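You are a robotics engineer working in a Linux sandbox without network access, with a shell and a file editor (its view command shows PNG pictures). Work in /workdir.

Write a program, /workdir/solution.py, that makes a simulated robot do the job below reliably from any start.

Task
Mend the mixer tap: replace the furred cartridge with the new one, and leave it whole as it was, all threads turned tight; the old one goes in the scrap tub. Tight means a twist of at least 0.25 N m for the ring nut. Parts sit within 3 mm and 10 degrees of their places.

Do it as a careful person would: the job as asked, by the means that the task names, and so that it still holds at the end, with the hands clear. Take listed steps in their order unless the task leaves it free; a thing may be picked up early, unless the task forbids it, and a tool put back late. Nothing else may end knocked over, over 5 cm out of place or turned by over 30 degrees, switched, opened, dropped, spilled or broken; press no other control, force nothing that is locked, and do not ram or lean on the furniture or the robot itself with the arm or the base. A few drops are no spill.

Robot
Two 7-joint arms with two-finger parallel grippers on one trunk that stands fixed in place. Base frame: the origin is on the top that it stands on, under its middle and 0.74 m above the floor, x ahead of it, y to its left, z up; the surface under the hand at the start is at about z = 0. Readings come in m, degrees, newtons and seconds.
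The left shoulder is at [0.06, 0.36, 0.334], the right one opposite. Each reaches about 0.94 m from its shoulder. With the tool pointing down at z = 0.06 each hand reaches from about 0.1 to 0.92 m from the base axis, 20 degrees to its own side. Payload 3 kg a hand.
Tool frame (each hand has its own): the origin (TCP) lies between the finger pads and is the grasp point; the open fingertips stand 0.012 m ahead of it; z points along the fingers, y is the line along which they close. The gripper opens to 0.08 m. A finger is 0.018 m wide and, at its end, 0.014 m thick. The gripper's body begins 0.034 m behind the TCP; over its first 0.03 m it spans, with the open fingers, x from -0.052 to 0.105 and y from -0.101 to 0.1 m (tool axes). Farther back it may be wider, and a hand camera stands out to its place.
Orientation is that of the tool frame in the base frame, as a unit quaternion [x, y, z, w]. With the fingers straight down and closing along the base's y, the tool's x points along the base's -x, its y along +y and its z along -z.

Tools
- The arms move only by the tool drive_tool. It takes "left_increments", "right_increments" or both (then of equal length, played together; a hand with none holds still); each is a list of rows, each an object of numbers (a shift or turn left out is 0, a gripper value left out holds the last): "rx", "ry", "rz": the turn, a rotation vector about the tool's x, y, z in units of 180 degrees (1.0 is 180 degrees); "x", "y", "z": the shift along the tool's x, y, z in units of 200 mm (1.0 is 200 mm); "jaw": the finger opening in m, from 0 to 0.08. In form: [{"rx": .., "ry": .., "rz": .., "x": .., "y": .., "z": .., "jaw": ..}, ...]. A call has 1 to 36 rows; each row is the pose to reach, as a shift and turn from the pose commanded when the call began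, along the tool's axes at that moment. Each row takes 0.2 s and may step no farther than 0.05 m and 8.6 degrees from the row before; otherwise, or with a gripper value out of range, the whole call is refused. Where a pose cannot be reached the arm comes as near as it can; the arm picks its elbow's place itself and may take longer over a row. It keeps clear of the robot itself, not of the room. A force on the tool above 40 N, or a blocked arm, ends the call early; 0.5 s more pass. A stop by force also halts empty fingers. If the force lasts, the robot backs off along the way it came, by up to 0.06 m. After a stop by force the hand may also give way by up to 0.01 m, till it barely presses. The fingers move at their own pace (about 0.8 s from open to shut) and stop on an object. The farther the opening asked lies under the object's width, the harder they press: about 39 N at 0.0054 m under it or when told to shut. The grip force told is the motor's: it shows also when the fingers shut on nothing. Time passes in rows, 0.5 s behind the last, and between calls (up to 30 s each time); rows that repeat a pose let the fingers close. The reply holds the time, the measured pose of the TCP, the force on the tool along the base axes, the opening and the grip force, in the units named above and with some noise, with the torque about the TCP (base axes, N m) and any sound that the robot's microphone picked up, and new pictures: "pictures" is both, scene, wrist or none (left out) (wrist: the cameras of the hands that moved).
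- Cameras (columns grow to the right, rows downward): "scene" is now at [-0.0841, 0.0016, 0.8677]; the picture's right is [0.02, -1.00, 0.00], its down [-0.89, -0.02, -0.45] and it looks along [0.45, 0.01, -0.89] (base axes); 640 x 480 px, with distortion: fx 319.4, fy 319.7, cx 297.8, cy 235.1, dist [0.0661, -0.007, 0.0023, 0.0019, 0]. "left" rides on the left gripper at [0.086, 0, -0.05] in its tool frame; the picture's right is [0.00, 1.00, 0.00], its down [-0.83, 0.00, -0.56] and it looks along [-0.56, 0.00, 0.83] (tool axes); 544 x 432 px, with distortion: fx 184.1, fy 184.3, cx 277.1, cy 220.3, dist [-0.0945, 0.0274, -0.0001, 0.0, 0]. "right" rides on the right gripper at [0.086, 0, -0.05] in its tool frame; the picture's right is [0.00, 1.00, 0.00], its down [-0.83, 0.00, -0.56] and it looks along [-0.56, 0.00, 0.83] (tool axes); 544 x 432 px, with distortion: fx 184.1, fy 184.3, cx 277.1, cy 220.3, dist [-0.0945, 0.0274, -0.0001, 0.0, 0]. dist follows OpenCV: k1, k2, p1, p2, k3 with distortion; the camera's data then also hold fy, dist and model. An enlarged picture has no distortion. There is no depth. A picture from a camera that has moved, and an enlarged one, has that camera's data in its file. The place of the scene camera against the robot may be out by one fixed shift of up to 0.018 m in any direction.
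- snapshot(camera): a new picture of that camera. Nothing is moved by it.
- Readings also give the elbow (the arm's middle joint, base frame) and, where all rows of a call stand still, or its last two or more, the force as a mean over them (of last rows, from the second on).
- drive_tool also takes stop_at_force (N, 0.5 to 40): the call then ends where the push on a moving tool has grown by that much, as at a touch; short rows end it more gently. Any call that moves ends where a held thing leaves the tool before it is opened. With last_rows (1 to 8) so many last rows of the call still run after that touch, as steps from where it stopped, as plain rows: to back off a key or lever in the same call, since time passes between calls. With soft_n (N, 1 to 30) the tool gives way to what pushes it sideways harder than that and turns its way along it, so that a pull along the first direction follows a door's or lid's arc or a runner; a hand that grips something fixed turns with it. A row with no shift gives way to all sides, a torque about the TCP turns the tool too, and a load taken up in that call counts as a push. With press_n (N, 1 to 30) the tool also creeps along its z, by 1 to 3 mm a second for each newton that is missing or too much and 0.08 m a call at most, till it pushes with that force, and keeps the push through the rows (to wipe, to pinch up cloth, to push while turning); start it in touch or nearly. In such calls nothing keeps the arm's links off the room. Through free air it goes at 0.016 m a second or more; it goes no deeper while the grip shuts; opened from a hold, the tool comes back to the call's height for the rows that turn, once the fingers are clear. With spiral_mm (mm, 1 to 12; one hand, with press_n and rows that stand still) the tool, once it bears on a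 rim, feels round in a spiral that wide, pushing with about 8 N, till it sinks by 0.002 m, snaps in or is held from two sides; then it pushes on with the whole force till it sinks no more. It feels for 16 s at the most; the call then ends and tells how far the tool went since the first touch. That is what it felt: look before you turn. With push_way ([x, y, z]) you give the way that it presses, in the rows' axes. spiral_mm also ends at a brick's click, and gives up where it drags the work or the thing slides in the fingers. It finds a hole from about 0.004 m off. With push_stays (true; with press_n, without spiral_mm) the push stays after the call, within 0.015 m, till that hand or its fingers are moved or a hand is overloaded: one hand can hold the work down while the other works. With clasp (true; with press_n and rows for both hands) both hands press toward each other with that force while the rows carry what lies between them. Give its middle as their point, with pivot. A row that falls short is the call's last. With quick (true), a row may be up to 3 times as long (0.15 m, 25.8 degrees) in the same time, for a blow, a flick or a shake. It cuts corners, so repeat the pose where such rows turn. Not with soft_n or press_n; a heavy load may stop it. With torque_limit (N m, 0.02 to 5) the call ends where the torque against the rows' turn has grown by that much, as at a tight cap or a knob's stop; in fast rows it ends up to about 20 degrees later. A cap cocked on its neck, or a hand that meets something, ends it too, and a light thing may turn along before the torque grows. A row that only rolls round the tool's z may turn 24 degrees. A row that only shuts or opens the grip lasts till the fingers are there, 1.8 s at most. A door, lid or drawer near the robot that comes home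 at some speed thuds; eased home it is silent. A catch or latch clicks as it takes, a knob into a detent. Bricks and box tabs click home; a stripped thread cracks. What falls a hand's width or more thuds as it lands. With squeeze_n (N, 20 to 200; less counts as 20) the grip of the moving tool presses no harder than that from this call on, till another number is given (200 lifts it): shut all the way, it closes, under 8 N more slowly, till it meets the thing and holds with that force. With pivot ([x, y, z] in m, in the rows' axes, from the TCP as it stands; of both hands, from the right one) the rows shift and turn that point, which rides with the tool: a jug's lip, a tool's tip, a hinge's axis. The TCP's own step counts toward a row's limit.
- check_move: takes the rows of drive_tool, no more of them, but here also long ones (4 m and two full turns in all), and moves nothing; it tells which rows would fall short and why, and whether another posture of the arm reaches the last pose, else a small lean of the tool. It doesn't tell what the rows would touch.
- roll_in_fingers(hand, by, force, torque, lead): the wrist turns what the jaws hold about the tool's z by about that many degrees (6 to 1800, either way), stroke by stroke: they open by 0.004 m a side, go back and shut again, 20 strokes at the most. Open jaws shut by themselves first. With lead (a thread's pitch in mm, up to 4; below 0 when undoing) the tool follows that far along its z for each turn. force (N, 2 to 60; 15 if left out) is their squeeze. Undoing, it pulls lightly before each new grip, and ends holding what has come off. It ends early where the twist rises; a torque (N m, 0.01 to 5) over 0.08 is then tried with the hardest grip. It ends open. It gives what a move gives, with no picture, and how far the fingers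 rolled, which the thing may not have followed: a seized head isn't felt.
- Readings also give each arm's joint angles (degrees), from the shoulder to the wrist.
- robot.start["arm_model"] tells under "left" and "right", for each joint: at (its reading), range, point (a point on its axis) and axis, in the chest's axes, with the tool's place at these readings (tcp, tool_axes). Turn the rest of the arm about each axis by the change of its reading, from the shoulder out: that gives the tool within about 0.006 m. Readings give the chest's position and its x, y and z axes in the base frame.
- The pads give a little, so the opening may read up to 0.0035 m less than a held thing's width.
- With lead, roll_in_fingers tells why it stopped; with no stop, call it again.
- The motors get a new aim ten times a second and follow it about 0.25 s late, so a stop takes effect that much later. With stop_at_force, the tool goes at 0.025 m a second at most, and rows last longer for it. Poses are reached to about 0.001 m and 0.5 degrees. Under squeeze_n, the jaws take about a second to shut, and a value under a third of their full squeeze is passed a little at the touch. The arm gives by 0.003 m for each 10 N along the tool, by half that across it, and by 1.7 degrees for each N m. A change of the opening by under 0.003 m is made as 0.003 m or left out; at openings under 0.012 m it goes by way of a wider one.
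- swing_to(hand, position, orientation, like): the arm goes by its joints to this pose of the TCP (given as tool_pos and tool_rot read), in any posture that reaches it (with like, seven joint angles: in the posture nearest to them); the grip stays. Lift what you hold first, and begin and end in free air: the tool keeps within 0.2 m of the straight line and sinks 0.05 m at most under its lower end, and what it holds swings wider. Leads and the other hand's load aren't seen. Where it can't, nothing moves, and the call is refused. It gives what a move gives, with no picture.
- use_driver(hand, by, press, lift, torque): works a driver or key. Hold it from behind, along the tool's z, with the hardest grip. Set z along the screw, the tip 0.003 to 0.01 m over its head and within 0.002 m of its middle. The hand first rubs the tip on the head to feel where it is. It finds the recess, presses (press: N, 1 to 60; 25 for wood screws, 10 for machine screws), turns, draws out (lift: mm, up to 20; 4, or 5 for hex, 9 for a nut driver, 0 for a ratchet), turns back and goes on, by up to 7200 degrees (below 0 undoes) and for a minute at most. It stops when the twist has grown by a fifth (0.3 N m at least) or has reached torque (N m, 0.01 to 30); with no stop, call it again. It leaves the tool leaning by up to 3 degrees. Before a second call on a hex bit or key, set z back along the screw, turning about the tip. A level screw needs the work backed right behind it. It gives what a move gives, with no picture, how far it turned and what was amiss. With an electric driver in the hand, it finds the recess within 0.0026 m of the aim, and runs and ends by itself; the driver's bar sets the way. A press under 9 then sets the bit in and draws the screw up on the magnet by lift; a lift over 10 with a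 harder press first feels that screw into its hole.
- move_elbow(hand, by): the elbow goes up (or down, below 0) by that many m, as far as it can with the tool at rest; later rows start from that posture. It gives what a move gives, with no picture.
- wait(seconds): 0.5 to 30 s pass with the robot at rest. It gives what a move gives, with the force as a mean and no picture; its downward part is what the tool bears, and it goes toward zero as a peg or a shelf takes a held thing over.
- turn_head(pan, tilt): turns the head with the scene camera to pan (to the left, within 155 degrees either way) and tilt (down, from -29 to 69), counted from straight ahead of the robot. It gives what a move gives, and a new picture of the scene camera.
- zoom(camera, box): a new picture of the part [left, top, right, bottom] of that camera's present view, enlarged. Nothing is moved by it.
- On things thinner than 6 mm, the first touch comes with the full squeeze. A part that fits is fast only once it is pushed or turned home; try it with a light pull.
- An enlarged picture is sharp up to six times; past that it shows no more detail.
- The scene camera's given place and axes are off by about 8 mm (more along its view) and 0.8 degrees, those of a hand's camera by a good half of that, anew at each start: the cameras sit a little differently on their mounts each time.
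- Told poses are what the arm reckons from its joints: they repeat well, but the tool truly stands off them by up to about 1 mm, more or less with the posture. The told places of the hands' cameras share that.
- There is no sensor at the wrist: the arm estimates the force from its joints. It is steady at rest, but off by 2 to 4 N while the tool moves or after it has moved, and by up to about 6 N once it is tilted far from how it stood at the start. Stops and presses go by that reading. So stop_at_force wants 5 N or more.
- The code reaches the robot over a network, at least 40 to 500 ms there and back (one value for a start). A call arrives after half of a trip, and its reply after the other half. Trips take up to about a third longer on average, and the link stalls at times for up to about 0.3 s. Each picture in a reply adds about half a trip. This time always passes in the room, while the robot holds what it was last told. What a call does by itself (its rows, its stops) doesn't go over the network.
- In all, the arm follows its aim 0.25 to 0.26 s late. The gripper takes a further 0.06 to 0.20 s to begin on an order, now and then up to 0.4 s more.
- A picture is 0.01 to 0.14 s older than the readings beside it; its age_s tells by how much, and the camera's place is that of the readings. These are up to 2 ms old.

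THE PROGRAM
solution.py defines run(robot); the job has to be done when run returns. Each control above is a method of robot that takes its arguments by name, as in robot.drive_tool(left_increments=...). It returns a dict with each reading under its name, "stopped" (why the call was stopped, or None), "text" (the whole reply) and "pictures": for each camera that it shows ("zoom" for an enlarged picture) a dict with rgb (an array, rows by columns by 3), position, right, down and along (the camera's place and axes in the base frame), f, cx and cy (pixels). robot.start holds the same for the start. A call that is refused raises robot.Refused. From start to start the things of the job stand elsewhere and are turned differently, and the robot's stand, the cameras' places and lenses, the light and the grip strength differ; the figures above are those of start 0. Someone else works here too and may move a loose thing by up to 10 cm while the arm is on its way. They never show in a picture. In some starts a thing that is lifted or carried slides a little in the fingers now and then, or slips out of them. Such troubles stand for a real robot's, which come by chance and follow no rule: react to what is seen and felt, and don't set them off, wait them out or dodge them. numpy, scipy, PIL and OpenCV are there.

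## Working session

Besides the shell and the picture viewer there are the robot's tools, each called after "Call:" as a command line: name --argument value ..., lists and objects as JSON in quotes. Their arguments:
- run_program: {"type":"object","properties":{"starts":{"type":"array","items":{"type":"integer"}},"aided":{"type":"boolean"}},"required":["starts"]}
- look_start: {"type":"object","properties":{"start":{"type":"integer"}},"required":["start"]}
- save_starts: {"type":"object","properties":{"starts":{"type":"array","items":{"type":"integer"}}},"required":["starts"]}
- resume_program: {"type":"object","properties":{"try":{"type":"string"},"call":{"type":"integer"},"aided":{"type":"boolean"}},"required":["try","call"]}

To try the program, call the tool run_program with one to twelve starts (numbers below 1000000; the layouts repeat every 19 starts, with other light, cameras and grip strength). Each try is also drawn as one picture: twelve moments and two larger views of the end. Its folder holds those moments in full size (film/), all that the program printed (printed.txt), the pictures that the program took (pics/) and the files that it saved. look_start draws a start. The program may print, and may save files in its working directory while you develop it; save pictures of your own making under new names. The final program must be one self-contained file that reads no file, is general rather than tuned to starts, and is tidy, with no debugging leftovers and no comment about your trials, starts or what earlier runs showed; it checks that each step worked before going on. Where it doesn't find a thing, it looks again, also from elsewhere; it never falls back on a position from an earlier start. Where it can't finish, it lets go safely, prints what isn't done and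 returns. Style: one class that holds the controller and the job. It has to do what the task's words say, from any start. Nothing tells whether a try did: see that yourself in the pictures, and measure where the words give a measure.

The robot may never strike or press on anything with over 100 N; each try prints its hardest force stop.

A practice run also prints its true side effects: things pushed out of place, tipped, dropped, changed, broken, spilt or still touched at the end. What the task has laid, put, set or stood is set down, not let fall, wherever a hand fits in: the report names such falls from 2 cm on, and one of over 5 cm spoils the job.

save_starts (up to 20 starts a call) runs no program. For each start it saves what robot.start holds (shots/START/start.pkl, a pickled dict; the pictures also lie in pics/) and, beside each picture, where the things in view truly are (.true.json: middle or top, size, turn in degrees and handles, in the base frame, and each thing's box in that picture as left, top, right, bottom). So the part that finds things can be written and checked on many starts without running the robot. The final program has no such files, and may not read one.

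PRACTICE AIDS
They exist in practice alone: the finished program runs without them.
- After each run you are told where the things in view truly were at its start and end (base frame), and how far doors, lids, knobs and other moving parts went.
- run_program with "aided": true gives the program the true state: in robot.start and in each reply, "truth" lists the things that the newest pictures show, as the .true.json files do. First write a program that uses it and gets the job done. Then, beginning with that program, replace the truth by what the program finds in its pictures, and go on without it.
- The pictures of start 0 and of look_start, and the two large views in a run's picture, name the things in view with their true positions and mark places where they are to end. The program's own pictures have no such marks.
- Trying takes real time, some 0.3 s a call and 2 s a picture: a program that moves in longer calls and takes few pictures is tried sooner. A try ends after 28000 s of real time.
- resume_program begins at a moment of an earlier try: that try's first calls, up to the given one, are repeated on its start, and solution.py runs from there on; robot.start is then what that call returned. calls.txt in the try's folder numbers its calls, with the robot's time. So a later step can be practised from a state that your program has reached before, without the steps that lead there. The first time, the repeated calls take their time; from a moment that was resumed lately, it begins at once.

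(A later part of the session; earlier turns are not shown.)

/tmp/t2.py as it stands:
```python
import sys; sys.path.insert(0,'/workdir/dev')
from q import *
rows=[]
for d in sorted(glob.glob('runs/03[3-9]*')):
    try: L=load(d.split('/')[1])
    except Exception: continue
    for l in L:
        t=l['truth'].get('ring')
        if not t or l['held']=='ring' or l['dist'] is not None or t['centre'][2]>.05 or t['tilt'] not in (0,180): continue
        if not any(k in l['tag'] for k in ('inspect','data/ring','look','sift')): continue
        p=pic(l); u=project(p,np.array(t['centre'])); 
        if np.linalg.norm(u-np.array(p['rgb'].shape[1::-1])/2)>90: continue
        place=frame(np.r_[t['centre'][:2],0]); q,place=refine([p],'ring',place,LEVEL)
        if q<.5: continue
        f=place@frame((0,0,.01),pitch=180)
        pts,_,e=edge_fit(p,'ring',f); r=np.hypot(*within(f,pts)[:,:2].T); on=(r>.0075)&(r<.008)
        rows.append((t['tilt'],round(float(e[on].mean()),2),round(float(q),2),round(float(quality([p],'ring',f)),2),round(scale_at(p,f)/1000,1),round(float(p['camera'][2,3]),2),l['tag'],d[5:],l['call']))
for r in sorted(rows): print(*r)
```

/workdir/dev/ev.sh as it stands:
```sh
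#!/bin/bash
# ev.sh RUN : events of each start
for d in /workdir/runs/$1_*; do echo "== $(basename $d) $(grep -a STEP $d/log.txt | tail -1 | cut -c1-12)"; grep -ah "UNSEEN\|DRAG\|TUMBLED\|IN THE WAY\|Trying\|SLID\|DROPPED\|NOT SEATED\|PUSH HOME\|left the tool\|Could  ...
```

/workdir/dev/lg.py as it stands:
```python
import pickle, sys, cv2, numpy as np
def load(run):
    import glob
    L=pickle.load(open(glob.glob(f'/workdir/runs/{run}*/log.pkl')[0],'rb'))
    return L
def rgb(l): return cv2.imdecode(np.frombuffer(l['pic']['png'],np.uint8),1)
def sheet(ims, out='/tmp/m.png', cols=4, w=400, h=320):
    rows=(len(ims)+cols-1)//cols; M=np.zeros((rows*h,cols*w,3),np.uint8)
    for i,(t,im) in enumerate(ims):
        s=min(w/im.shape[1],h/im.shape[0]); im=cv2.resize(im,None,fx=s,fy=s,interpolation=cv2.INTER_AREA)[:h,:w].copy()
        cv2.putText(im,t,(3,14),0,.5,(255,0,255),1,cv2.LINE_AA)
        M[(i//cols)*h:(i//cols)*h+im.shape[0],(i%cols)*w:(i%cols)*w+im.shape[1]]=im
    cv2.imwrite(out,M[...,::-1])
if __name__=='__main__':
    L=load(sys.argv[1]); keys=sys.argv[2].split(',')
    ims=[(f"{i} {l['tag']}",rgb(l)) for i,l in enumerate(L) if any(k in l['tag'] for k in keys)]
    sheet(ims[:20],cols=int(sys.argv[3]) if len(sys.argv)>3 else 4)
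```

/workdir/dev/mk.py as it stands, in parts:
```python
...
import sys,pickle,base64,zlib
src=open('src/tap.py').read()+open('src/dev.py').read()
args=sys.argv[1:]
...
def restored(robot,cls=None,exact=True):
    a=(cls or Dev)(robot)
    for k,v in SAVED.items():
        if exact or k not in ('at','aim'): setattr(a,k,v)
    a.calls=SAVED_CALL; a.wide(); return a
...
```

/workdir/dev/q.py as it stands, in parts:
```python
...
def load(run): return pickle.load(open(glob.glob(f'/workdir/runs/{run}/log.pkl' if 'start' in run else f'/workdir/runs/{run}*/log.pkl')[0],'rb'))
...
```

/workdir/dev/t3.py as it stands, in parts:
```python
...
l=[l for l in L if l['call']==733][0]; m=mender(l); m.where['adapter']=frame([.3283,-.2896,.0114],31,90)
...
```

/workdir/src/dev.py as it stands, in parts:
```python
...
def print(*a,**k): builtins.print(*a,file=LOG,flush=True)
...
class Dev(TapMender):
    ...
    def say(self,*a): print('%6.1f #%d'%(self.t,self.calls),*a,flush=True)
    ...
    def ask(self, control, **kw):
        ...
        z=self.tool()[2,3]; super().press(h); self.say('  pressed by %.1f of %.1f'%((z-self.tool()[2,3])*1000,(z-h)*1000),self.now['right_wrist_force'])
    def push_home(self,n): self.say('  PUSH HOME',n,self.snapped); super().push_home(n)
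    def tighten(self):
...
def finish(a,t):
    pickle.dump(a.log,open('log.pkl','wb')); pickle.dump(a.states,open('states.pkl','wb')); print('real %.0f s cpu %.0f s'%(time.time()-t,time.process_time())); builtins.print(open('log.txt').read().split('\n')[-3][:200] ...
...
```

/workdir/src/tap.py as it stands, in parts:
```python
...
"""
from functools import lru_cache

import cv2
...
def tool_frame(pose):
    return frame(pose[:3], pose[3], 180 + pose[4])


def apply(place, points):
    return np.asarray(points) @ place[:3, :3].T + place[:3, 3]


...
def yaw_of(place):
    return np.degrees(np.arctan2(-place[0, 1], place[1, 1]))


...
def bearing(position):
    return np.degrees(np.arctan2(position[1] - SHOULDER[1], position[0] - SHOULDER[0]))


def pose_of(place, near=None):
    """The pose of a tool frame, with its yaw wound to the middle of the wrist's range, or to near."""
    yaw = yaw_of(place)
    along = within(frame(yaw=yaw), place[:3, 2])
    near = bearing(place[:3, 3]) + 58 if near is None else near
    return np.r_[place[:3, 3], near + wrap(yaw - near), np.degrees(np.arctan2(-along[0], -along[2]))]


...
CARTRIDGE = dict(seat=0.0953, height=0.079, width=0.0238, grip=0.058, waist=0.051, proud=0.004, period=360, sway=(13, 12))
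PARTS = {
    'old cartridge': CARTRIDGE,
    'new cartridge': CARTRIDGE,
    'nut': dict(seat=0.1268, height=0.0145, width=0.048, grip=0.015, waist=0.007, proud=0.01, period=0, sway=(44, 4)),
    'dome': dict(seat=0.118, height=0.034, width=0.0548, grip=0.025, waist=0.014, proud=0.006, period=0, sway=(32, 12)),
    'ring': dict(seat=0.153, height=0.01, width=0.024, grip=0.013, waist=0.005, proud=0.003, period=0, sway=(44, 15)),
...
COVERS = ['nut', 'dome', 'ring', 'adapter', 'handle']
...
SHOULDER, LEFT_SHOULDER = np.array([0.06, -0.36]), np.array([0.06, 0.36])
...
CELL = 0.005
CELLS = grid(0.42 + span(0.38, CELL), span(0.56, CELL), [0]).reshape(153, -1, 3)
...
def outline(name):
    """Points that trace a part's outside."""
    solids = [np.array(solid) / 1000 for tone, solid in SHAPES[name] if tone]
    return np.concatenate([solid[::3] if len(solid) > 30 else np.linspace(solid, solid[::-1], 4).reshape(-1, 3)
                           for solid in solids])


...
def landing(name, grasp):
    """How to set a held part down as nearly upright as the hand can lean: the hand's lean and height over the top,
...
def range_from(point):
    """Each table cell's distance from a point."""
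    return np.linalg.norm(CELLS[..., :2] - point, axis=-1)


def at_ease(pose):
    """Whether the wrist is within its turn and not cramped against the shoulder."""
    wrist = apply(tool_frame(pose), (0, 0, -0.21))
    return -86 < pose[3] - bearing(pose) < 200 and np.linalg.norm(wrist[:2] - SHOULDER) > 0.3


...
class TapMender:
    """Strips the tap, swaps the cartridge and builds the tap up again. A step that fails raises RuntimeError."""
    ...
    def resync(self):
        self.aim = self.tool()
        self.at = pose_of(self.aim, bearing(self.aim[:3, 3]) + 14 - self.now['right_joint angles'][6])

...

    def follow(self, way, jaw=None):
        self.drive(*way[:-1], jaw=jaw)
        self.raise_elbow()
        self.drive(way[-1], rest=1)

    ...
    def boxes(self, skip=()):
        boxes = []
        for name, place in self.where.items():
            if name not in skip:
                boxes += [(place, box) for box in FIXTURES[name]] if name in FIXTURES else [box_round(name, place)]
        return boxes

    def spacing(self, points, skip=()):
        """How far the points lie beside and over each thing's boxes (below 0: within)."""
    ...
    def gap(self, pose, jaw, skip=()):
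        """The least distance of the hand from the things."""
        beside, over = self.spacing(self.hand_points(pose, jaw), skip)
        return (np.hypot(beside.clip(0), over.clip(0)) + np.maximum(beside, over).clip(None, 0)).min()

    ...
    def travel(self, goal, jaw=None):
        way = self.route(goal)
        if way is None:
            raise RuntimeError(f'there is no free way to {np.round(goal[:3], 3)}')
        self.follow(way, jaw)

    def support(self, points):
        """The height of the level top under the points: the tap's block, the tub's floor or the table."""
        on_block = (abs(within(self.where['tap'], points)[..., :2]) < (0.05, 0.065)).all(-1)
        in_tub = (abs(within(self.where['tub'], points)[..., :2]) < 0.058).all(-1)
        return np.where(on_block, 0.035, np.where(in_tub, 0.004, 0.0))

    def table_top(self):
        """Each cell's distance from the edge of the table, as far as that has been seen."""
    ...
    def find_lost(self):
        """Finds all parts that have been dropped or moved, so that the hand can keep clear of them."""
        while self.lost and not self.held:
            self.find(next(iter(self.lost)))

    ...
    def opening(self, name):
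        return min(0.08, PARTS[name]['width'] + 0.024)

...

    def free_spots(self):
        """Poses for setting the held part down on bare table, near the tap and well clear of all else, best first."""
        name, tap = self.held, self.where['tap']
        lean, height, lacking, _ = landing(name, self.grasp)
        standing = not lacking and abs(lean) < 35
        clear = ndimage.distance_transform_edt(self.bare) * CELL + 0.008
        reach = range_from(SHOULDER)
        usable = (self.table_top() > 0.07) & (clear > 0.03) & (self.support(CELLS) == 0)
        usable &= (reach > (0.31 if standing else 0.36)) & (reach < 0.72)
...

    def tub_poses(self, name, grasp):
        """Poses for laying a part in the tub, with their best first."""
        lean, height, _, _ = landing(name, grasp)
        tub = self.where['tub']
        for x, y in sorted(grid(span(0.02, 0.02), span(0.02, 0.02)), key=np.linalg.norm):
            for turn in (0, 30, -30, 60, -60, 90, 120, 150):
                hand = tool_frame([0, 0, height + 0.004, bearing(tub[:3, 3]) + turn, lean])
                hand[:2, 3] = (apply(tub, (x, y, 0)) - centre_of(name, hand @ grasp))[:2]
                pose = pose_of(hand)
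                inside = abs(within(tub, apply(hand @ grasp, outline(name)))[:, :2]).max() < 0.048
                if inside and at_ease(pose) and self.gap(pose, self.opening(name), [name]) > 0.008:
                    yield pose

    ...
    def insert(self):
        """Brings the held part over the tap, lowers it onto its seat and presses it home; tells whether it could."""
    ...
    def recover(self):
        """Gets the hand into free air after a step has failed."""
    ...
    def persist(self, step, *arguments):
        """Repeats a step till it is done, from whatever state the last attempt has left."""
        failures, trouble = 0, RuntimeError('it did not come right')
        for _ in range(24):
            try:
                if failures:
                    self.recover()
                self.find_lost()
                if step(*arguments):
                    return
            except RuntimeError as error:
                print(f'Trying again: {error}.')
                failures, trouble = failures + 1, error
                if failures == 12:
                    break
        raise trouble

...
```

```bash
cd /workdir; cat dev/t3.py; cat > dev/h1.py <<'E'
"""h1.py RUN CALL: map of bare table + things"""
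import sys; sys.path.insert(0,'/workdir/dev')
from q import *
def mender(l):
    a=TapMender.__new__(TapMender)
    a.where={k:v.copy() for k,v in l['where'].items()}; a.held=l['held']; a.grasp=l['grasp']; a.on_tap=list(l['on_tap']); a.lost={}
    a.bare=np.unpackbits(l['bare'])[:CELLS[...,0].size].reshape(CELLS.shape[:2]).astype(bool); a.tried=[]; a.taken_at=a.where['tap'][:2,3]
    a.at=pose_of(l['tool']); a.now={'right_gripper_width':.05}
    return a
def chart(a,poses=(),k=4):
    im=np.dstack([a.bare*120+(a.table_top()>0)*60+(a.table_top()>.07)*60]*3).astype(np.uint8)
    im=cv2.resize(im,None,fx=k,fy=k,interpolation=cv2.INTER_NEAREST)
    px=lambda p:tuple(int(round(v)) for v in (((np.asarray(p)[:2]-CELLS[0,0,:2])/CELL+.5)*k)[::-1])
    for P,(x0,x1,y0,y1,_,_) in a.boxes(['wall']):
        cv2.polylines(im,[np.array([px(p) for p in apply(P,[(x0,y0,0),(x1,y0,0),(x1,y1,0),(x0,y1,0)])])],True,(255,0,0),1)
    for r in (.31,.72): cv2.circle(im,px(SHOULDER),int(r/CELL*k),(0,0,255),1)
    cv2.circle(im,px(LEFT_SHOULDER),int(.29/CELL*k),(0,0,255),1); cv2.circle(im,px((0,0)),int(.2/CELL*k),(0,0,255),1)
    for p in poses: cv2.circle(im,px(p),3,(0,160,0),-1)
    return np.ascontiguousarray(im[::-1,::-1])
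if __name__=='__main__':
    L=load(sys.argv[1]); l=[l for l in L if l['call']<=int(sys.argv[2])][-1]; a=mender(l)
    poses=list(a.free_spots()) if a.held else []
    print(l['call'],a.held,len(poses),np.array(poses[:8]))
    cv2.imwrite('/tmp/m.png',chart(a,poses)[...,::-1])
E
python dev/h1.py 046_start308 258
```

```text
import sys,time; sys.path.insert(0,'/workdir/dev')
from t2 import *
L=load('041_start210')
for l in L:
    if l['call'] in (703,707,728):
        p=pic(l); name='adapter'; point=np.r_[l['truth'][name]['centre'][:2],.004]
        shifts=grid(span(.018,.003),span(.018,.003),[0])
        fits=[search([p],name,places,shifts,LEVEL,12) for places in rests(name,point)]
        T=[x for x in L if x['call']==733][0]['lost']
        P=frame([.3283,-.2896,.0114],31,90); q,P=refine([p],name,P,LEVEL)
        print(l['call'],[(round(q,2),round(tilt_of(P)),round(yaw_of(P))) for q,P in fits],'true',q,tone_fit(p,name,P),edge_fit(p,name,P)[2].mean())
l=[l for l in L if l['call']==733][0]; m=mender(l); m.where['adapter']=frame([.3283,-.2896,.0114],31,90)
print(within(m.where['tub'],centre_of('adapter',m.where['adapter'])),yaw_of(m.where['tub']))
G=m.grasps('adapter'); print(G[:2], m.in_the_way('adapter',G), np.round(m.grasps('adapter',['old cartridge'])[:3],3))
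del m.where['old cartridge']; D=m.drags('adapter'); print(len(D),D[:1])
258 nut 0 []
```

View /tmp/m.png

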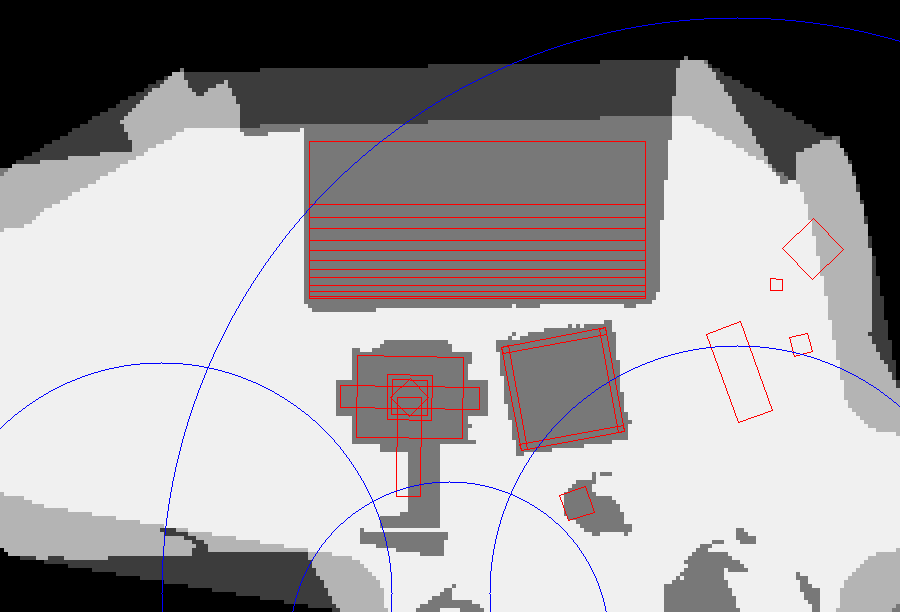

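```bash
cd /workdir; cat > dev/h2.py <<'E'
import sys,itertools,time; sys.path.insert(0,'/workdir/dev')
from h1 import *
import os
if not os.path.exists('/tmp/nutstates.pkl'):
    S=[]
    for d in sorted(glob.glob('/workdir/runs/0[34]*_start*/log.pkl')):
        run=d.split('/')[-2]
        if int(run[:3])<36: continue
        L=pickle.load(open(d,'rb'))
        c=[l for l in L if l['held']=='nut' and 'watch' in l['tag'] and 'old cartridge' in l['on_tap'] and 'bare' in l]
        if c: S.append((run,{k:v for k,v in c[-1].items() if k!='png'}))
    pickle.dump(S,open('/tmp/nutstates.pkl','wb'))
S=pickle.load(open('/tmp/nutstates.pkl','rb'))
for run,l in sorted(S,key=lambda s:int(s[0].split('start')[1])%19):
    a=mender(l); t=time.time(); P=list(itertools.islice(a.free_spots(),40))
    print(int(run.split('start')[1])%19,run,len(P),P[0][[0,1,3]].round(2) if P else '', '%.1fs'%(time.time()-t),flush=True)
E
timeout 570 python dev/h2.py
```

```text
0 037_start0 40 [ 0.22 -0.04  0.48] 1.7s
0 042_start228 32 [ 0.58 -0.35 -0.23] 2.6s
1 040_start210 18 [ 0.42 -0.53  0.23] 2.0s
1 041_start210 26 [ 0.46 -0.48 -0.34] 2.3s
1 042_start210 22 [ 0.54 -0.47 -0.57] 2.7s
1 042_start229 4 [ 0.49 -0.46  0.8 ] 1.9sTraceback (most recent call last):
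  File "/workdir/dev/h2.py", line 15, in <module>
    a=mender(l); t=time.time(); P=list(itertools.islice(a.free_spots(),40))
  File "/workdir/dev/h1.py", line 7, in mender
    a.bare=np.unpackbits(l['bare'])[:CELLS[...,0].size].reshape(CELLS.shape[:2]).astype(bool); a.tried=[]; a.taken_at=a.where['tap'][:2,3]
           ~~~~~~~~~~~~~~~~~~~~~~~~~~~~~~~~~~~~~~~~~~~~~~~~~~~~^^^^^^^^^^^^^^^^^
ValueError: cannot reshape array of size 32632 into shape (153,225)
```

```bash
cd /workdir; sed -i 's/^for run,l in sorted(S,/S=[s for s in S if len(s[1]["bare"])==4304]\nfor run,l in sorted(S,/' dev/h2.py; timeout 570 python dev/h2.py
```

```text
0 037_start0 40 [ 0.22 -0.04  0.48] 1.9s
0 042_start228 32 [ 0.58 -0.35 -0.23] 2.8s
1 040_start210 18 [ 0.42 -0.53  0.23] 2.1s
1 041_start210 26 [ 0.46 -0.48 -0.34] 2.6s
1 042_start210 22 [ 0.54 -0.47 -0.57] 2.9s
1 042_start229 4 [ 0.49 -0.46  0.8 ] 2.0s
2 042_start211 40 [ 0.54 -0.11  0.46] 1.9s
2 042_start230 26 [ 0.48 -0.32 90.  ] 4.3s
2 045_start306 40 [ 0.36 -0.16 -0.34] 1.3s
3 037_start3 40 [ 0.19  0.07 59.96] 2.3s
3 040_start212 40 [ 0.48 -0.06 -0.57] 2.0s
4 040_start213 4 [ 0.48 -0.46 29.66] 1.2s
4 041_start213 4 [ 0.46 -0.46  0.34] 1.2s
4 042_start213 4 [ 0.48 -0.46 29.54] 1.1s
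4 045_start308 2 [ 0.46 -0.36 59.31] 1.7s
4 046_start308 0  1.5s
5 037_start5 40 [ 0.37 -0.1  29.27] 1.2s
5 040_start214 40 [ 0.4  -0.18  0.11] 1.7s
6 037_start6 40 [ 0.43 -0.24  0.25] 1.2s
6 040_start215 40 [ 0.56 -0.26  0.  ] 1.9s
6 041_start215 40 [ 0.58 -0.26  0.11] 2.0s
6 045_start310 40 [ 0.56 -0.26 -0.57] 1.9s
7 040_start216 40 [ 0.22 -0.02  0.34] 1.5s
7 045_start311 40 [ 0.55 -0.17 -0.34] 2.2s
8 040_start217 38 [  0.61  -0.36 180.  ] 5.2s
8 041_start217 36 [ 0.55 -0.3  30.23] 3.2s
9 040_start218 24 [ 0.62 -0.34  0.57] 2.4s
9 041_start218 34 [ 0.49 -0.38  0.57] 1.9s
10 039_start200 40 [ 0.52 -0.22  0.57] 1.5s
10 040_start219 40 [ 0.4  -0.2  -0.23] 1.2s
11 037_start11 40 [  0.36  -0.06 119.35] 3.1s
11 039_start201 40 [ 0.46 -0.35  0.69] 2.2s
11 040_start220 40 [ 0.48 -0.3   0.34] 2.6s
11 041_start220 31 [  0.48  -0.44 -60.  ] 3.1s
12 037_start12 40 [ 0.38 -0.29  0.38] 2.0s
12 039_start202 36 [ 0.48 -0.32  0.23] 2.8s
12 041_start221 20 [ 0.37 -0.05  0.34] 3.3s
13 037_start13 40 [ 0.44 -0.2  59.39] 1.5s
13 039_start203 40 [ 0.37 -0.34  0.57] 1.5s
13 042_start222 30 [ 0.43 -0.44 -0.  ] 3.4s
14 037_start14 40 [ 0.36 -0.   89.24] 2.2s
14 042_start223 40 [ 0.26 -0.12 30.46] 2.2s
15 037_start15 40 [ 0.46 -0.12  0.16] 1.7s
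15 042_start224 40 [ 0.4  -0.28  0.  ] 2.0s
16 042_start225 40 [ 0.43 -0.28  0.69] 1.5s
17 037_start17 40 [ 0.2   0.04 29.38] 1.5s
17 042_start226 40 [ 0.58 -0.24  0.  ] 2.1s
18 042_start227 6 [ 0.36 -0.47 -0.23] 1.4s
```

```bash
cd /workdir; python - <<'E'
s=open('src/tap.py').read()
def R(a,b):
    global s
    assert s.count(a)==1,(s.count(a),a)
    s=s.replace(a,b)
i=s.index("    def free_spots(self):"); j=s.index("    def tub_poses(")
s=s[:i]+'''    def table_spots(self, lean, standing):
        """The spots (cost, x, y, yaw) of bare table that take the held part, those near the tap and roomy first."""
        name, tap = self.held, self.where['tap']
        clear, inland, reach = ndimage.distance_transform_edt(self.bare) * CELL + 0.008, self.table_top(), range_from(SHOULDER)
        usable = (inland > 0.05) & (clear > 0.03) & (self.support(CELLS) == 0)
        usable &= (reach > (0.31 if standing else 0.36)) & (reach < 0.72)
        usable &= (range_from((0, 0)) > 0.2) & (range_from(LEFT_SHOULDER) > 0.29)
        costs = range_from(tap[:2, 3]) + 10 * (0.09 - inland).clip(0)
        points, costs = (cells[::3, ::3][usable[::3, ::3]] for cells in (CELLS, costs))
        trips = tap[:3, 3] + np.linspace(0.2, 1, 9)[:, None, None] * (points - tap[:3, 3])
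        costs += 0.1 * (self.spacing(trips, ['tap', *self.on_tap])[0].min((0, 1)) < 0.045)
        spots, wanted = [], 0.05 if standing and PARTS[name] is not CARTRIDGE else 0.14
        for turn in (0, 30, -30, 60, -60, 90, 120, 150, 180):
            yaw = turn + (yaw_of(tap) - yaw_of(tool_frame([0, 0, 0, 0, lean]) @ self.grasp) if standing else 0)
            edge = points[:, None] + apply(tool_frame([0, 0, 0, yaw, lean]) @ self.grasp, outline(name))
            cells = np.moveaxis((edge - CELLS[0, 0])[..., :2] / CELL, -1, 0)
            room = np.minimum(self.spacing(edge)[0].min(0), ndimage.map_coordinates(clear, cells, order=1)).min(1)
            totals = costs + 10 * (wanted - room).clip(0) + abs(turn) / 1500
            spots += [(total, *point[:2], yaw) for total, point in zip(totals[room > 0.015], points[room > 0.015])]
        return sorted(spots)

    def free_spots(self):
        """Poses for setting the held part down on the table: first those with ample room for the arm, then tighter ones."""
        name = self.held
        lean, height, lacking, _ = landing(name, self.grasp)
        spots, offered = self.table_spots(lean, not lacking and abs(lean) < 35), [self.taken_at] * 2
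        margins = [(self.opening(name), [], 0.007), (0.08, ['tub'] + COVERS, 0.025), (0.08, ['tub', 'tap', *PARTS], 0.06)]
        for share in (1, 0.5):
            for _, x, y, yaw in spots:
                if (np.linalg.norm(np.array(offered) - (x, y), axis=1) < 0.04).sum() < 2:
                    pose = pose_of(tool_frame([x, y, height, yaw, lean]))
                    upright = np.r_[x, y, PARTS[name]['grip'], pose[3], 0]
                    if all(at_ease(hand) and self.gap(hand, jaw, skip) > share * least
                           for hand in (pose, upright) for jaw, skip, least in margins):
                        offered.append((x, y))
                        yield pose

'''+s[j:]
open('src/tap.py','w').write(s)
E
timeout 570 python dev/h2.py | awk '$3<40'; python dev/h1.py 046_start308 258
```

```text
1 040_start210 23 [ 0.42 -0.53  0.23] 3.9s
1 041_start210 37 [ 0.46 -0.48 -0.34] 4.4s
1 042_start210 35 [ 0.54 -0.47 -0.57] 5.1s
1 042_start229 16 [ 0.37 -0.4  30.8 ] 3.6s
2 042_start230 38 [ 0.48 -0.32 90.  ] 8.3s
4 040_start213 17 [  0.48  -0.44 -60.34] 2.3s
4 041_start213 12 [ 0.46 -0.46  0.34] 2.3s
4 042_start213 14 [  0.48  -0.44 -60.46] 2.1s
4 045_start308 11 [ 0.46 -0.36 59.31] 3.0s
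4 046_start308 12 [ 0.34 -0.5  -0.8 ] 2.8s
11 041_start220 39 [  0.48  -0.44 -60.  ] 6.6s
18 042_start227 15 [ 0.36 -0.47 -0.23] 3.4s
258 nut 12 [[  0.34    -0.5      0.0149  -0.8019  -0.2284]
 [  0.415   -0.485    0.0149  -0.8019  -0.2284]
 [  0.34    -0.5      0.0149  29.1981  -0.2284]
 [  0.415   -0.485    0.0149 -30.8019  -0.2284]
 [  0.325    0.235    0.0149  -0.8019  -0.2284]
 [  0.34     0.25     0.0149  -0.8019  -0.2284]
 [  0.34     0.28     0.0149  -0.8019  -0.2284]
 [  0.19    -0.065    0.0149 119.1981  -0.2284]]
```

View /tmp/m.png

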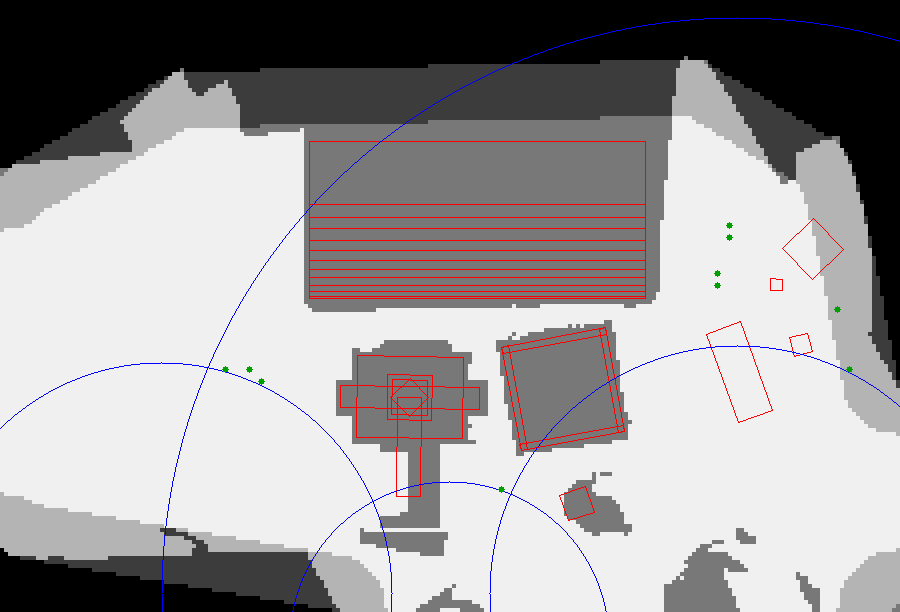

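```bash
cd /workdir; python dev/mk.py 045_start308; cat > src/x8.py <<'E'
def run(robot):
    a=restored(robot); t=time.time()
    try:
        print(a.now['right_joint angles'],a.at)
        a.travel(np.r_[0.4,-0.2,0.4,bearing([0.4,-0.2]),0],0.08)
        print(a.now['right_joint angles'],a.at,a.t)
        r=a.ask('swing_to',hand='right',position=a.now['right_tool_pos'],orientation=a.now['right_tool_rot'],like=[float(bearing(a.at)),-35,0,145,0,70,0])
        print(r['text']); a.resync(); print(a.at)
    except Exception: print(traceback.format_exc())
    finally: finish(a,t)
E
python dev/mk.py src/x8.py 045_start308 12
```

```text
0 0 ('survey',)
1 3 ('calibrate',)
2 35 ('take_stock',)
3 83 ('take_off', 'handle')
4 105 ('take_off', 'adapter')
5 128 ('take_off', 'ring')
6 150 ('take_off', 'dome')
7 173 ('take_off', 'nut')
8 260 ('scrap', 'old cartridge')
9 297 ('put_on', 'new cartridge')
10 372 ('put_on', 'nut')
11 475 ('put_on', 'dome')
12 516 ('put_on', 'ring')
13 562 ('put_on', 'adapter')
14 600 ('put_on', 'handle')
15 636 ('scrap', 'old cartridge')
16 636 ('withdraw',)
resume at call 516 ('put_on', 'ring')
```

```bash
cd /workdir; python dev/mk.py src/x8.py 045_start308 13
```

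```text
resume at call 562 ('put_on', 'adapter')
```

Call:
resume_program --try "045_start308" --call 562 --aided true

```text
start 308: the program ran to its end; ended at 808 s after 7 calls; force stops 0; side effects: none; picture: runs/047_start308/film.png
truly, at the start (base frame, m): new cartridge middle [0.173, -0.158, 0.04], turned 153.0 degrees; dome cover middle [0.305, 0.05, 0.135], turned -90.0 degrees; mixer handle middle [0.268, 0.05, 0.174], turned -90.0 degrees; scrap tub top [0.318, -0.135, 0.004], turned -79.0 degrees; leaflet middle [0.516, -0.035, 0.133], turned -89.0 degrees
truly, at the end (base frame, m): new cartridge middle [0.304, 0.05, 0.134], turned -91.0 degrees; hot stop ring middle [0.306, 0.05, 0.158], turned -90.0 degrees; stem adapter middle [0.429, -0.411, 0.008], turned -91.0 degrees; ring nut middle [0.305, 0.05, 0.134], turned -132.0 degrees; dome cover middle [0.305, 0.05, 0.135], turned -90.0 degrees; mixer handle middle [0.337, -0.369, 0.018], turned -60.0 degrees; furred cartridge middle [0.309, -0.144, 0.044], turned -49.0 degrees; scrap tub top [0.318, -0.135, 0.004], turned -79.0 degrees; leaflet middle [0.516, -0.035, 0.133], turned -89.0 degrees; scrap tub middle [0.318, -0.135, 0.02], turned -79.0 degrees
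[ 0.4007 -0.1994  0.4002 25.5436 -0.2385]
```

```bash
cd /workdir; cp src/tap_v3.py solution.py; cat runs/047*/log.txt; cat runs/047*/joints.txt; ls runs/047*/film
```

```text
 796.2 #563   POSTURE True snapshot [161.6, 13.5, -102.4, 139.3, 18.9, 45.0, -44.3] []
[161.6, 13.5, -102.4, 139.3, 18.9, 45.0, -44.3] [ 0.3052  0.0495  0.224  89.3872  0.    ]
[160.3, 42.1, -144.3, 139.5, 24.0, 77.8, -22.3] [ 0.4    -0.2     0.4    25.2011  0.    ] 802.5
 807.5 #569   POSTURE False swing_to [24.6, -33.0, 0.3, 140.6, 0.8, 72.2, -0.9] []
time_s: 807.5
left_tool_pos: [0.3598, 0.8599, 0.4799]
left_tool_rot: [-0.499, 0.867, 0.001, -0.001]
left_wrist_force: [0.7, 0.6, 0.1]
left_moment: [-0.15, 0.17, -0.06]
left_gripper_width: 0.08
left_grasp_force: 0.0
left_joint angles: [-25.0, 4.9, -35.7, 91.7, 2.7, 84.3, -1.1]
left_elbow: [0.125, 0.443, 0.643]
right_tool_pos: [0.4007, -0.1994, 0.4002]
right_tool_rot: [-0.221, 0.975, 0.005, 0.001]
right_wrist_force: [-1.1, 0.3, 0.0]
right_moment: [-0.11, -0.14, -0.14]
right_gripper_width: 0.08
right_grasp_force: 0.0
right_joint angles: [24.6, -33.0, 0.3, 140.6, 0.8, 72.2, -0.9]
right_elbow: [-0.0339, -0.4032, 0.6442]
chest position: [-0.0001, 0.0002, 0.3341]
chest axes: [[1.0, -0.0001, 0.0], [0.0001, 1.0, 0.0], [0.0, 0.0, 1.0]]
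head pan, tilt: [-9.3, 65.8]
[ 0.4007 -0.1994  0.4002 25.5436 -0.2385]
real 6 s cpu 1 s
565 drive [137.3, 57.9, -131.3, 137.4, 39.5, 89.3, -37.2] [0.3995, -0.2003, 0.4002] 25 elbow [-0.03  0.24  0.55] 
566 move_ [161.1, 41.8, -144.7, 139.5, 23.0, 77.7, -21.6] [0.3997, -0.2, 0.4002] 25 elbow [-0.08  0.15  0.61] 
567 drive [160.4, 42.3, -144.3, 139.5, 24.0, 77.9, -22.3] [0.3999, -0.1999, 0.3998] 25 elbow [-0.08  0.15  0.61] 
568 drive [160.3, 42.1, -144.3, 139.5, 24.0, 77.8, -22.3] [0.4005, -0.1997, 0.3997] 25 elbow [-0.08  0.15  0.61] 
569 swing [24.6, -33.0, 0.3, 140.6, 0.8, 72.2, -0.9] [0.4007, -0.1994, 0.4002] 26 elbow [-0.1   0.    0.64] 
00_0s.png
01_38s.png
02_64s.png
03_103s.png
04_150s.png
05_191s.png
06_266s.png
07_330s.png
08_455s.png
09_623s.png
10_695s.png
11_808s.png
```

```bash
cd /workdir; python - <<'E'
s=open('src/tap.py').read()
def R(a,b):
    global s
    assert s.count(a)==1,(s.count(a),a)
    s=s.replace(a,b)
R('''    def follow(self, way, jaw=None):
''','''    def unwind(self):
        """Swings the empty arm to its plain posture, high over the tap, once its upper joints have wound against each other."""
        if self.held or 'wall' not in self.where or abs(self.now['right_joint angles'][2]) < 45:
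            return
        tap = self.where['tap']
        with suppress(RuntimeError):  # the job can also be done in the wound posture
            self.travel(np.r_[tap[:2, 3], 0.36, yaw_of(tap), 0], 0.08)
            like = self.now['right_joint angles'] * np.array([0, 0, 0, 1, 0, 1, 1]) + np.r_[bearing(self.at), np.zeros(6)]
            self.ask('swing_to', hand='right', position=self.now['right_tool_pos'], orientation=self.now['right_tool_rot'],
                     like=like.tolist())
        self.resync()

    def follow(self, way, jaw=None):
''')
R('''from functools import lru_cache
''','''from contextlib import suppress
from functools import lru_cache
''')
R('''                    self.recover()
                self.find_lost()
                if step''','''                    self.recover()
                self.unwind()
                self.find_lost()
                if step''')
open('src/tap.py','w').write(s)
s=open('src/dev.py').read()
s=s.replace("    def push_home(self,n)","""    def unwind(self):
        j=self.now['right_joint angles']; super().unwind()
        if j!=self.now['right_joint angles']: self.say('  UNWOUND',j,self.now['right_joint angles'])
    def push_home(self,n)""")
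open('src/dev.py','w').write(s)
E
sed -i 's/POSTURE\\|/POSTURE\\|UNWOUND\\|/' dev/ev.sh; python dev/mk.py
```

```text
(no output)
```

Call:
run_program --starts '[308,327,346,324,343,322,341,320,321,323,325,326]' --aided true

```text
start 308: the program ran to its end; ended at 907 s after 636 calls; force stops 0; side effects: none; picture: runs/048_start308/film.png
truly, at the start (base frame, m): new cartridge middle [0.173, -0.158, 0.04], turned 153.0 degrees; dome cover middle [0.305, 0.05, 0.135], turned -90.0 degrees; mixer handle middle [0.268, 0.05, 0.174], turned -90.0 degrees; scrap tub top [0.318, -0.135, 0.004], turned -79.0 degrees; leaflet middle [0.516, -0.035, 0.133], turned -89.0 degrees
truly, at the end (base frame, m): dome cover middle [0.305, 0.05, 0.135], turned -85.0 degrees; mixer handle middle [0.268, 0.051, 0.174], turned -91.0 degrees; furred cartridge middle [0.314, -0.144, 0.044], turned -49.0 degrees; scrap tub top [0.318, -0.135, 0.004], turned -79.0 degrees; leaflet middle [0.516, -0.035, 0.133], turned -89.0 degrees; scrap tub middle [0.318, -0.135, 0.02], turned -79.0 degrees
The tap is whole again with the new cartridge in it, and the old one is in the tub.

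start 327: the program ran to its end; ended at 1033 s after 622 calls; force stops 0; side effects: none; picture: runs/048_start327/film.png
truly, at the start (base frame, m): new cartridge middle [0.173, -0.158, 0.04], turned 153.0 degrees; dome cover middle [0.305, 0.05, 0.135], turned -90.0 degrees; mixer handle middle [0.268, 0.05, 0.174], turned -90.0 degrees; scrap tub top [0.318, -0.135, 0.004], turned -79.0 degrees; leaflet middle [0.516, -0.035, 0.133], turned -89.0 degrees
truly, at the end (base frame, m): dome cover middle [0.305, 0.05, 0.135], turned -30.0 degrees; mixer handle middle [0.268, 0.05, 0.174], turned -90.0 degrees; furred cartridge middle [0.316, -0.14, 0.044], turned -50.0 degrees; scrap tub top [0.318, -0.135, 0.004], turned -79.0 degrees; leaflet middle [0.516, -0.035, 0.133], turned -89.0 degrees; scrap tub middle [0.318, -0.135, 0.02], turned -79.0 degrees
The tap is whole again with the new cartridge in it, and the old one is in the tub.

start 346: the program ran to its end; ended at 1010 s after 601 calls; force stops 0; side effects: none; picture: runs/048_start346/film.png
truly, at the start (base frame, m): new cartridge middle [0.173, -0.158, 0.04], turned 153.0 degrees; dome cover middle [0.305, 0.05, 0.135], turned -90.0 degrees; mixer handle middle [0.268, 0.05, 0.174], turned -90.0 degrees; scrap tub top [0.318, -0.135, 0.004], turned -79.0 degrees; leaflet middle [0.516, -0.035, 0.133], turned -89.0 degrees; scrap tub middle [0.318, -0.135, 0.02], turned -79.0 degrees
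truly, at the end (base frame, m): dome cover middle [0.305, 0.05, 0.135], turned -92.0 degrees; mixer handle middle [0.268, 0.049, 0.174], turned -89.0 degrees; furred cartridge middle [0.317, -0.14, 0.044], turned -50.0 degrees; scrap tub top [0.318, -0.135, 0.004], turned -79.0 degrees; leaflet middle [0.516, -0.035, 0.133], turned -89.0 degrees; scrap tub middle [0.318, -0.135, 0.02], turned -79.0 degrees
The tap is whole again with the new cartridge in it, and the old one is in the tub.

start 324: the program ran to its end; ended at 919 s after 562 calls; force stops 0; side effects: none; picture: runs/048_start324/film.png
truly, at the start (base frame, m): new cartridge middle [0.273, -0.073, 0.04], turned 28.0 degrees; dome cover middle [0.355, 0.05, 0.135], turned -90.0 degrees; mixer handle middle [0.318, 0.05, 0.174], turned -90.0 degrees; scrap tub top [0.308, -0.241, 0.004], turned 26.0 degrees; leaflet middle [0.567, -0.037, 0.133], turned -96.0 degrees; scrap tub middle [0.308, -0.241, 0.02], turned 26.0 degrees
truly, at the end (base frame, m): dome cover middle [0.355, 0.05, 0.135], turned -89.0 degrees; mixer handle middle [0.318, 0.05, 0.174], turned -90.0 degrees; furred cartridge middle [0.303, -0.235, 0.044], turned -63.0 degrees; scrap tub top [0.308, -0.241, 0.004], turned 26.0 degrees; leaflet middle [0.567, -0.037, 0.133], turned -96.0 degrees; scrap tub middle [0.308, -0.241, 0.02], turned 26.0 degrees
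The tap is whole again with the new cartridge in it, and the old one is in the tub.

start 343: the program ran to its end; ended at 815 s after 556 calls; force stops 0; side effects: none; picture: runs/048_start343/film.png
truly, at the start (base frame, m): new cartridge middle [0.273, -0.073, 0.04], turned 28.0 degrees; dome cover middle [0.355, 0.05, 0.135], turned -90.0 degrees; mixer handle middle [0.318, 0.05, 0.174], turned -90.0 degrees; scrap tub top [0.308, -0.241, 0.004], turned 26.0 degrees; leaflet middle [0.567, -0.037, 0.133], turned -96.0 degrees
truly, at the end (base frame, m): dome cover middle [0.355, 0.05, 0.135], turned -90.0 degrees; mixer handle middle [0.318, 0.05, 0.174], turned -90.0 degrees; furred cartridge middle [0.307, -0.241, 0.044], turned -64.0 degrees; scrap tub top [0.308, -0.241, 0.004], turned 26.0 degrees; leaflet middle [0.567, -0.037, 0.133], turned -96.0 degrees; scrap tub middle [0.308, -0.241, 0.02], turned 26.0 degrees
The tap is whole again with the new cartridge in it, and the old one is in the tub.

start 322: the program ran to its end; ended at 1026 s after 565 calls; force stops 0; side effects: none; picture: runs/048_start322/film.png
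truly, at the start (base frame, m): new cartridge middle [0.257, -0.077, 0.04], turned -175.0 degrees; dome cover middle [0.255, 0.1, 0.135], turned -90.0 degrees; mixer handle middle [0.218, 0.1, 0.174], turned -90.0 degrees; scrap tub top [0.131, -0.062, 0.004], turned -3.0 degrees; leaflet middle [0.455, 0.048, 0.133], turned -90.0 degrees
truly, at the end (base frame, m): dome cover middle [0.255, 0.1, 0.135], turned -90.0 degrees; mixer handle middle [0.218, 0.1, 0.174], turned -90.0 degrees; furred cartridge middle [0.129, -0.064, 0.044], turned -13.0 degrees; scrap tub top [0.131, -0.062, 0.004], turned -3.0 degrees; leaflet middle [0.455, 0.048, 0.133], turned -90.0 degrees; scrap tub middle [0.131, -0.062, 0.02], turned -3.0 degrees
The tap is whole again with the new cartridge in it, and the old one is in the tub.

start 341: the program ran to its end; ended at 925 s after 606 calls; force stops 0; side effects: none; picture: runs/048_start341/film.png
truly, at the start (base frame, m): new cartridge middle [0.257, -0.077, 0.04], turned -175.0 degrees; dome cover middle [0.255, 0.1, 0.135], turned -90.0 degrees; mixer handle middle [0.218, 0.1, 0.174], turned -90.0 degrees; scrap tub top [0.131, -0.062, 0.004], turned -3.0 degrees; leaflet middle [0.455, 0.048, 0.133], turned -90.0 degrees
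truly, at the end (base frame, m): new cartridge middle [0.254, 0.1, 0.134], turned -88.0 degrees; dome cover middle [0.255, 0.1, 0.135], turned -90.0 degrees; mixer handle middle [0.218, 0.1, 0.174], turned -91.0 degrees; furred cartridge middle [0.133, -0.059, 0.044], turned -9.0 degrees; scrap tub top [0.131, -0.062, 0.004], turned -3.0 degrees; leaflet middle [0.455, 0.048, 0.133], turned -90.0 degrees; scrap tub middle [0.131, -0.062, 0.02], turned -3.0 degrees
The tap is whole again with the new cartridge in it, and the old one is in the tub.

start 320: the program ran to its end; ended at 885 s after 594 calls; force stops 0; side effects: none; picture: runs/048_start320/film.png
truly, at the start (base frame, m): new cartridge middle [0.256, 0.149, 0.04], turned 145.0 degrees; dome cover middle [0.355, 0.1, 0.135], turned -90.0 degrees; mixer handle middle [0.318, 0.1, 0.174], turned -90.0 degrees; scrap tub top [0.291, -0.177, 0.004], turned -99.0 degrees; leaflet middle [0.54, 0.189, 0.133], turned -83.0 degrees
truly, at the end (base frame, m): new cartridge middle [0.353, 0.1, 0.134], turned -91.0 degrees; dome cover middle [0.355, 0.1, 0.135], turned -90.0 degrees; mixer handle middle [0.318, 0.1, 0.174], turned -90.0 degrees; furred cartridge middle [0.294, -0.155, 0.044], turned -51.0 degrees; scrap tub top [0.291, -0.177, 0.004], turned -99.0 degrees; leaflet middle [0.54, 0.189, 0.133], turned -83.0 degrees; scrap tub middle [0.291, -0.177, 0.02], turned -99.0 degrees
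The tap is whole again with the new cartridge in it, and the old one is in the tub.

start 321: the program ran to its end; ended at 995 s after 638 calls; force stops 0; side effects: none; picture: runs/048_start321/film.png
truly, at the start (base frame, m): new cartridge middle [0.202, 0.187, 0.04], turned 39.0 degrees; dome cover middle [0.355, 0.15, 0.135], turned -90.0 degrees; mixer handle middle [0.318, 0.15, 0.174], turned -90.0 degrees; scrap tub top [0.307, -0.068, 0.004], turned 32.0 degrees; leaflet middle [0.58, 0.147, 0.133], turned -83.0 degrees; scrap tub middle [0.307, -0.068, 0.02], turned 32.0 degrees
truly, at the end (base frame, m): new cartridge middle [0.354, 0.15, 0.134], turned -89.0 degrees; dome cover middle [0.355, 0.15, 0.135], turned -95.0 degrees; mixer handle middle [0.318, 0.15, 0.174], turned -90.0 degrees; furred cartridge middle [0.308, -0.061, 0.044], turned -40.0 degrees; scrap tub top [0.307, -0.068, 0.004], turned 32.0 degrees; leaflet middle [0.58, 0.147, 0.133], turned -83.0 degrees; scrap tub middle [0.307, -0.068, 0.02], turned 32.0 degrees
The tap is whole again with the new cartridge in it, and the old one is in the tub.

start 323: the program ran to its end; ended at 853 s after 593 calls; force stops 1, the hardest at 48 N; side effects: none; picture: runs/048_start323/film.png
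truly, at the start (base frame, m): new cartridge middle [0.297, 0.049, 0.04], turned -61.0 degrees; dome cover middle [0.305, 0.2, 0.135], turned -90.0 degrees; mixer handle middle [0.268, 0.2, 0.174], turned -90.0 degrees; scrap tub top [0.294, -0.165, 0.004], turned -54.0 degrees; leaflet middle [0.561, 0.079, 0.133], turned -74.0 degrees
truly, at the end (base frame, m): new cartridge middle [0.304, 0.2, 0.134], turned -92.0 degrees; dome cover middle [0.305, 0.2, 0.135], turned -90.0 degrees; mixer handle middle [0.268, 0.2, 0.174], turned -90.0 degrees; furred cartridge middle [0.296, -0.167, 0.044], turned -50.0 degrees; scrap tub top [0.294, -0.165, 0.004], turned -54.0 degrees; leaflet middle [0.561, 0.079, 0.133], turned -74.0 degrees
The tap is whole again with the new cartridge in it, and the old one is in the tub.

start 325: the program ran to its end; ended at 953 s after 604 calls; force stops 1, the hardest at 40 N; side effects: none; picture: runs/048_start325/film.png
truly, at the start (base frame, m): new cartridge middle [0.14, -0.027, 0.04], turned 134.0 degrees; dome cover middle [0.255, 0.2, 0.135], turned -90.0 degrees; mixer handle middle [0.218, 0.2, 0.174], turned -90.0 degrees; scrap tub top [0.18, -0.174, 0.004], turned -57.0 degrees; leaflet middle [0.476, 0.27, 0.133], turned -80.0 degrees
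truly, at the end (base frame, m): dome cover middle [0.255, 0.2, 0.135], turned -89.0 degrees; mixer handle middle [0.218, 0.198, 0.174], turned -87.0 degrees; furred cartridge middle [0.188, -0.149, 0.044], turned -34.0 degrees; scrap tub top [0.18, -0.174, 0.004], turned -57.0 degrees; leaflet middle [0.476, 0.27, 0.133], turned -80.0 degrees
The tap is whole again with the new cartridge in it, and the old one is in the tub.

start 326: the program ran to its end; ended at 857 s after 547 calls; force stops 0; side effects: none; picture: runs/048_start326/film.png
truly, at the start (base frame, m): new cartridge middle [0.36, 0.01, 0.04], turned -115.0 degrees; dome cover middle [0.355, 0.15, 0.135], turned -90.0 degrees; mixer handle middle [0.318, 0.15, 0.174], turned -90.0 degrees; scrap tub top [0.369, -0.174, 0.004], turned -167.0 degrees; leaflet middle [0.67, 0.094, 0.133], turned -90.0 degrees; scrap tub middle [0.369, -0.174, 0.02], turned -167.0 degrees
truly, at the end (base frame, m): new cartridge middle [0.353, 0.15, 0.134], turned -91.0 degrees; dome cover middle [0.355, 0.15, 0.135], turned -89.0 degrees; mixer handle middle [0.318, 0.149, 0.174], turned -89.0 degrees; furred cartridge middle [0.372, -0.177, 0.044], turned -60.0 degrees; scrap tub top [0.369, -0.174, 0.004], turned -167.0 degrees; leaflet middle [0.67, 0.094, 0.133], turned -90.0 degrees; scrap tub middle [0.369, -0.174, 0.02], turned -167.0 degrees
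The tap is whole again with the new cartridge in it, and the old one is in the tub.
```

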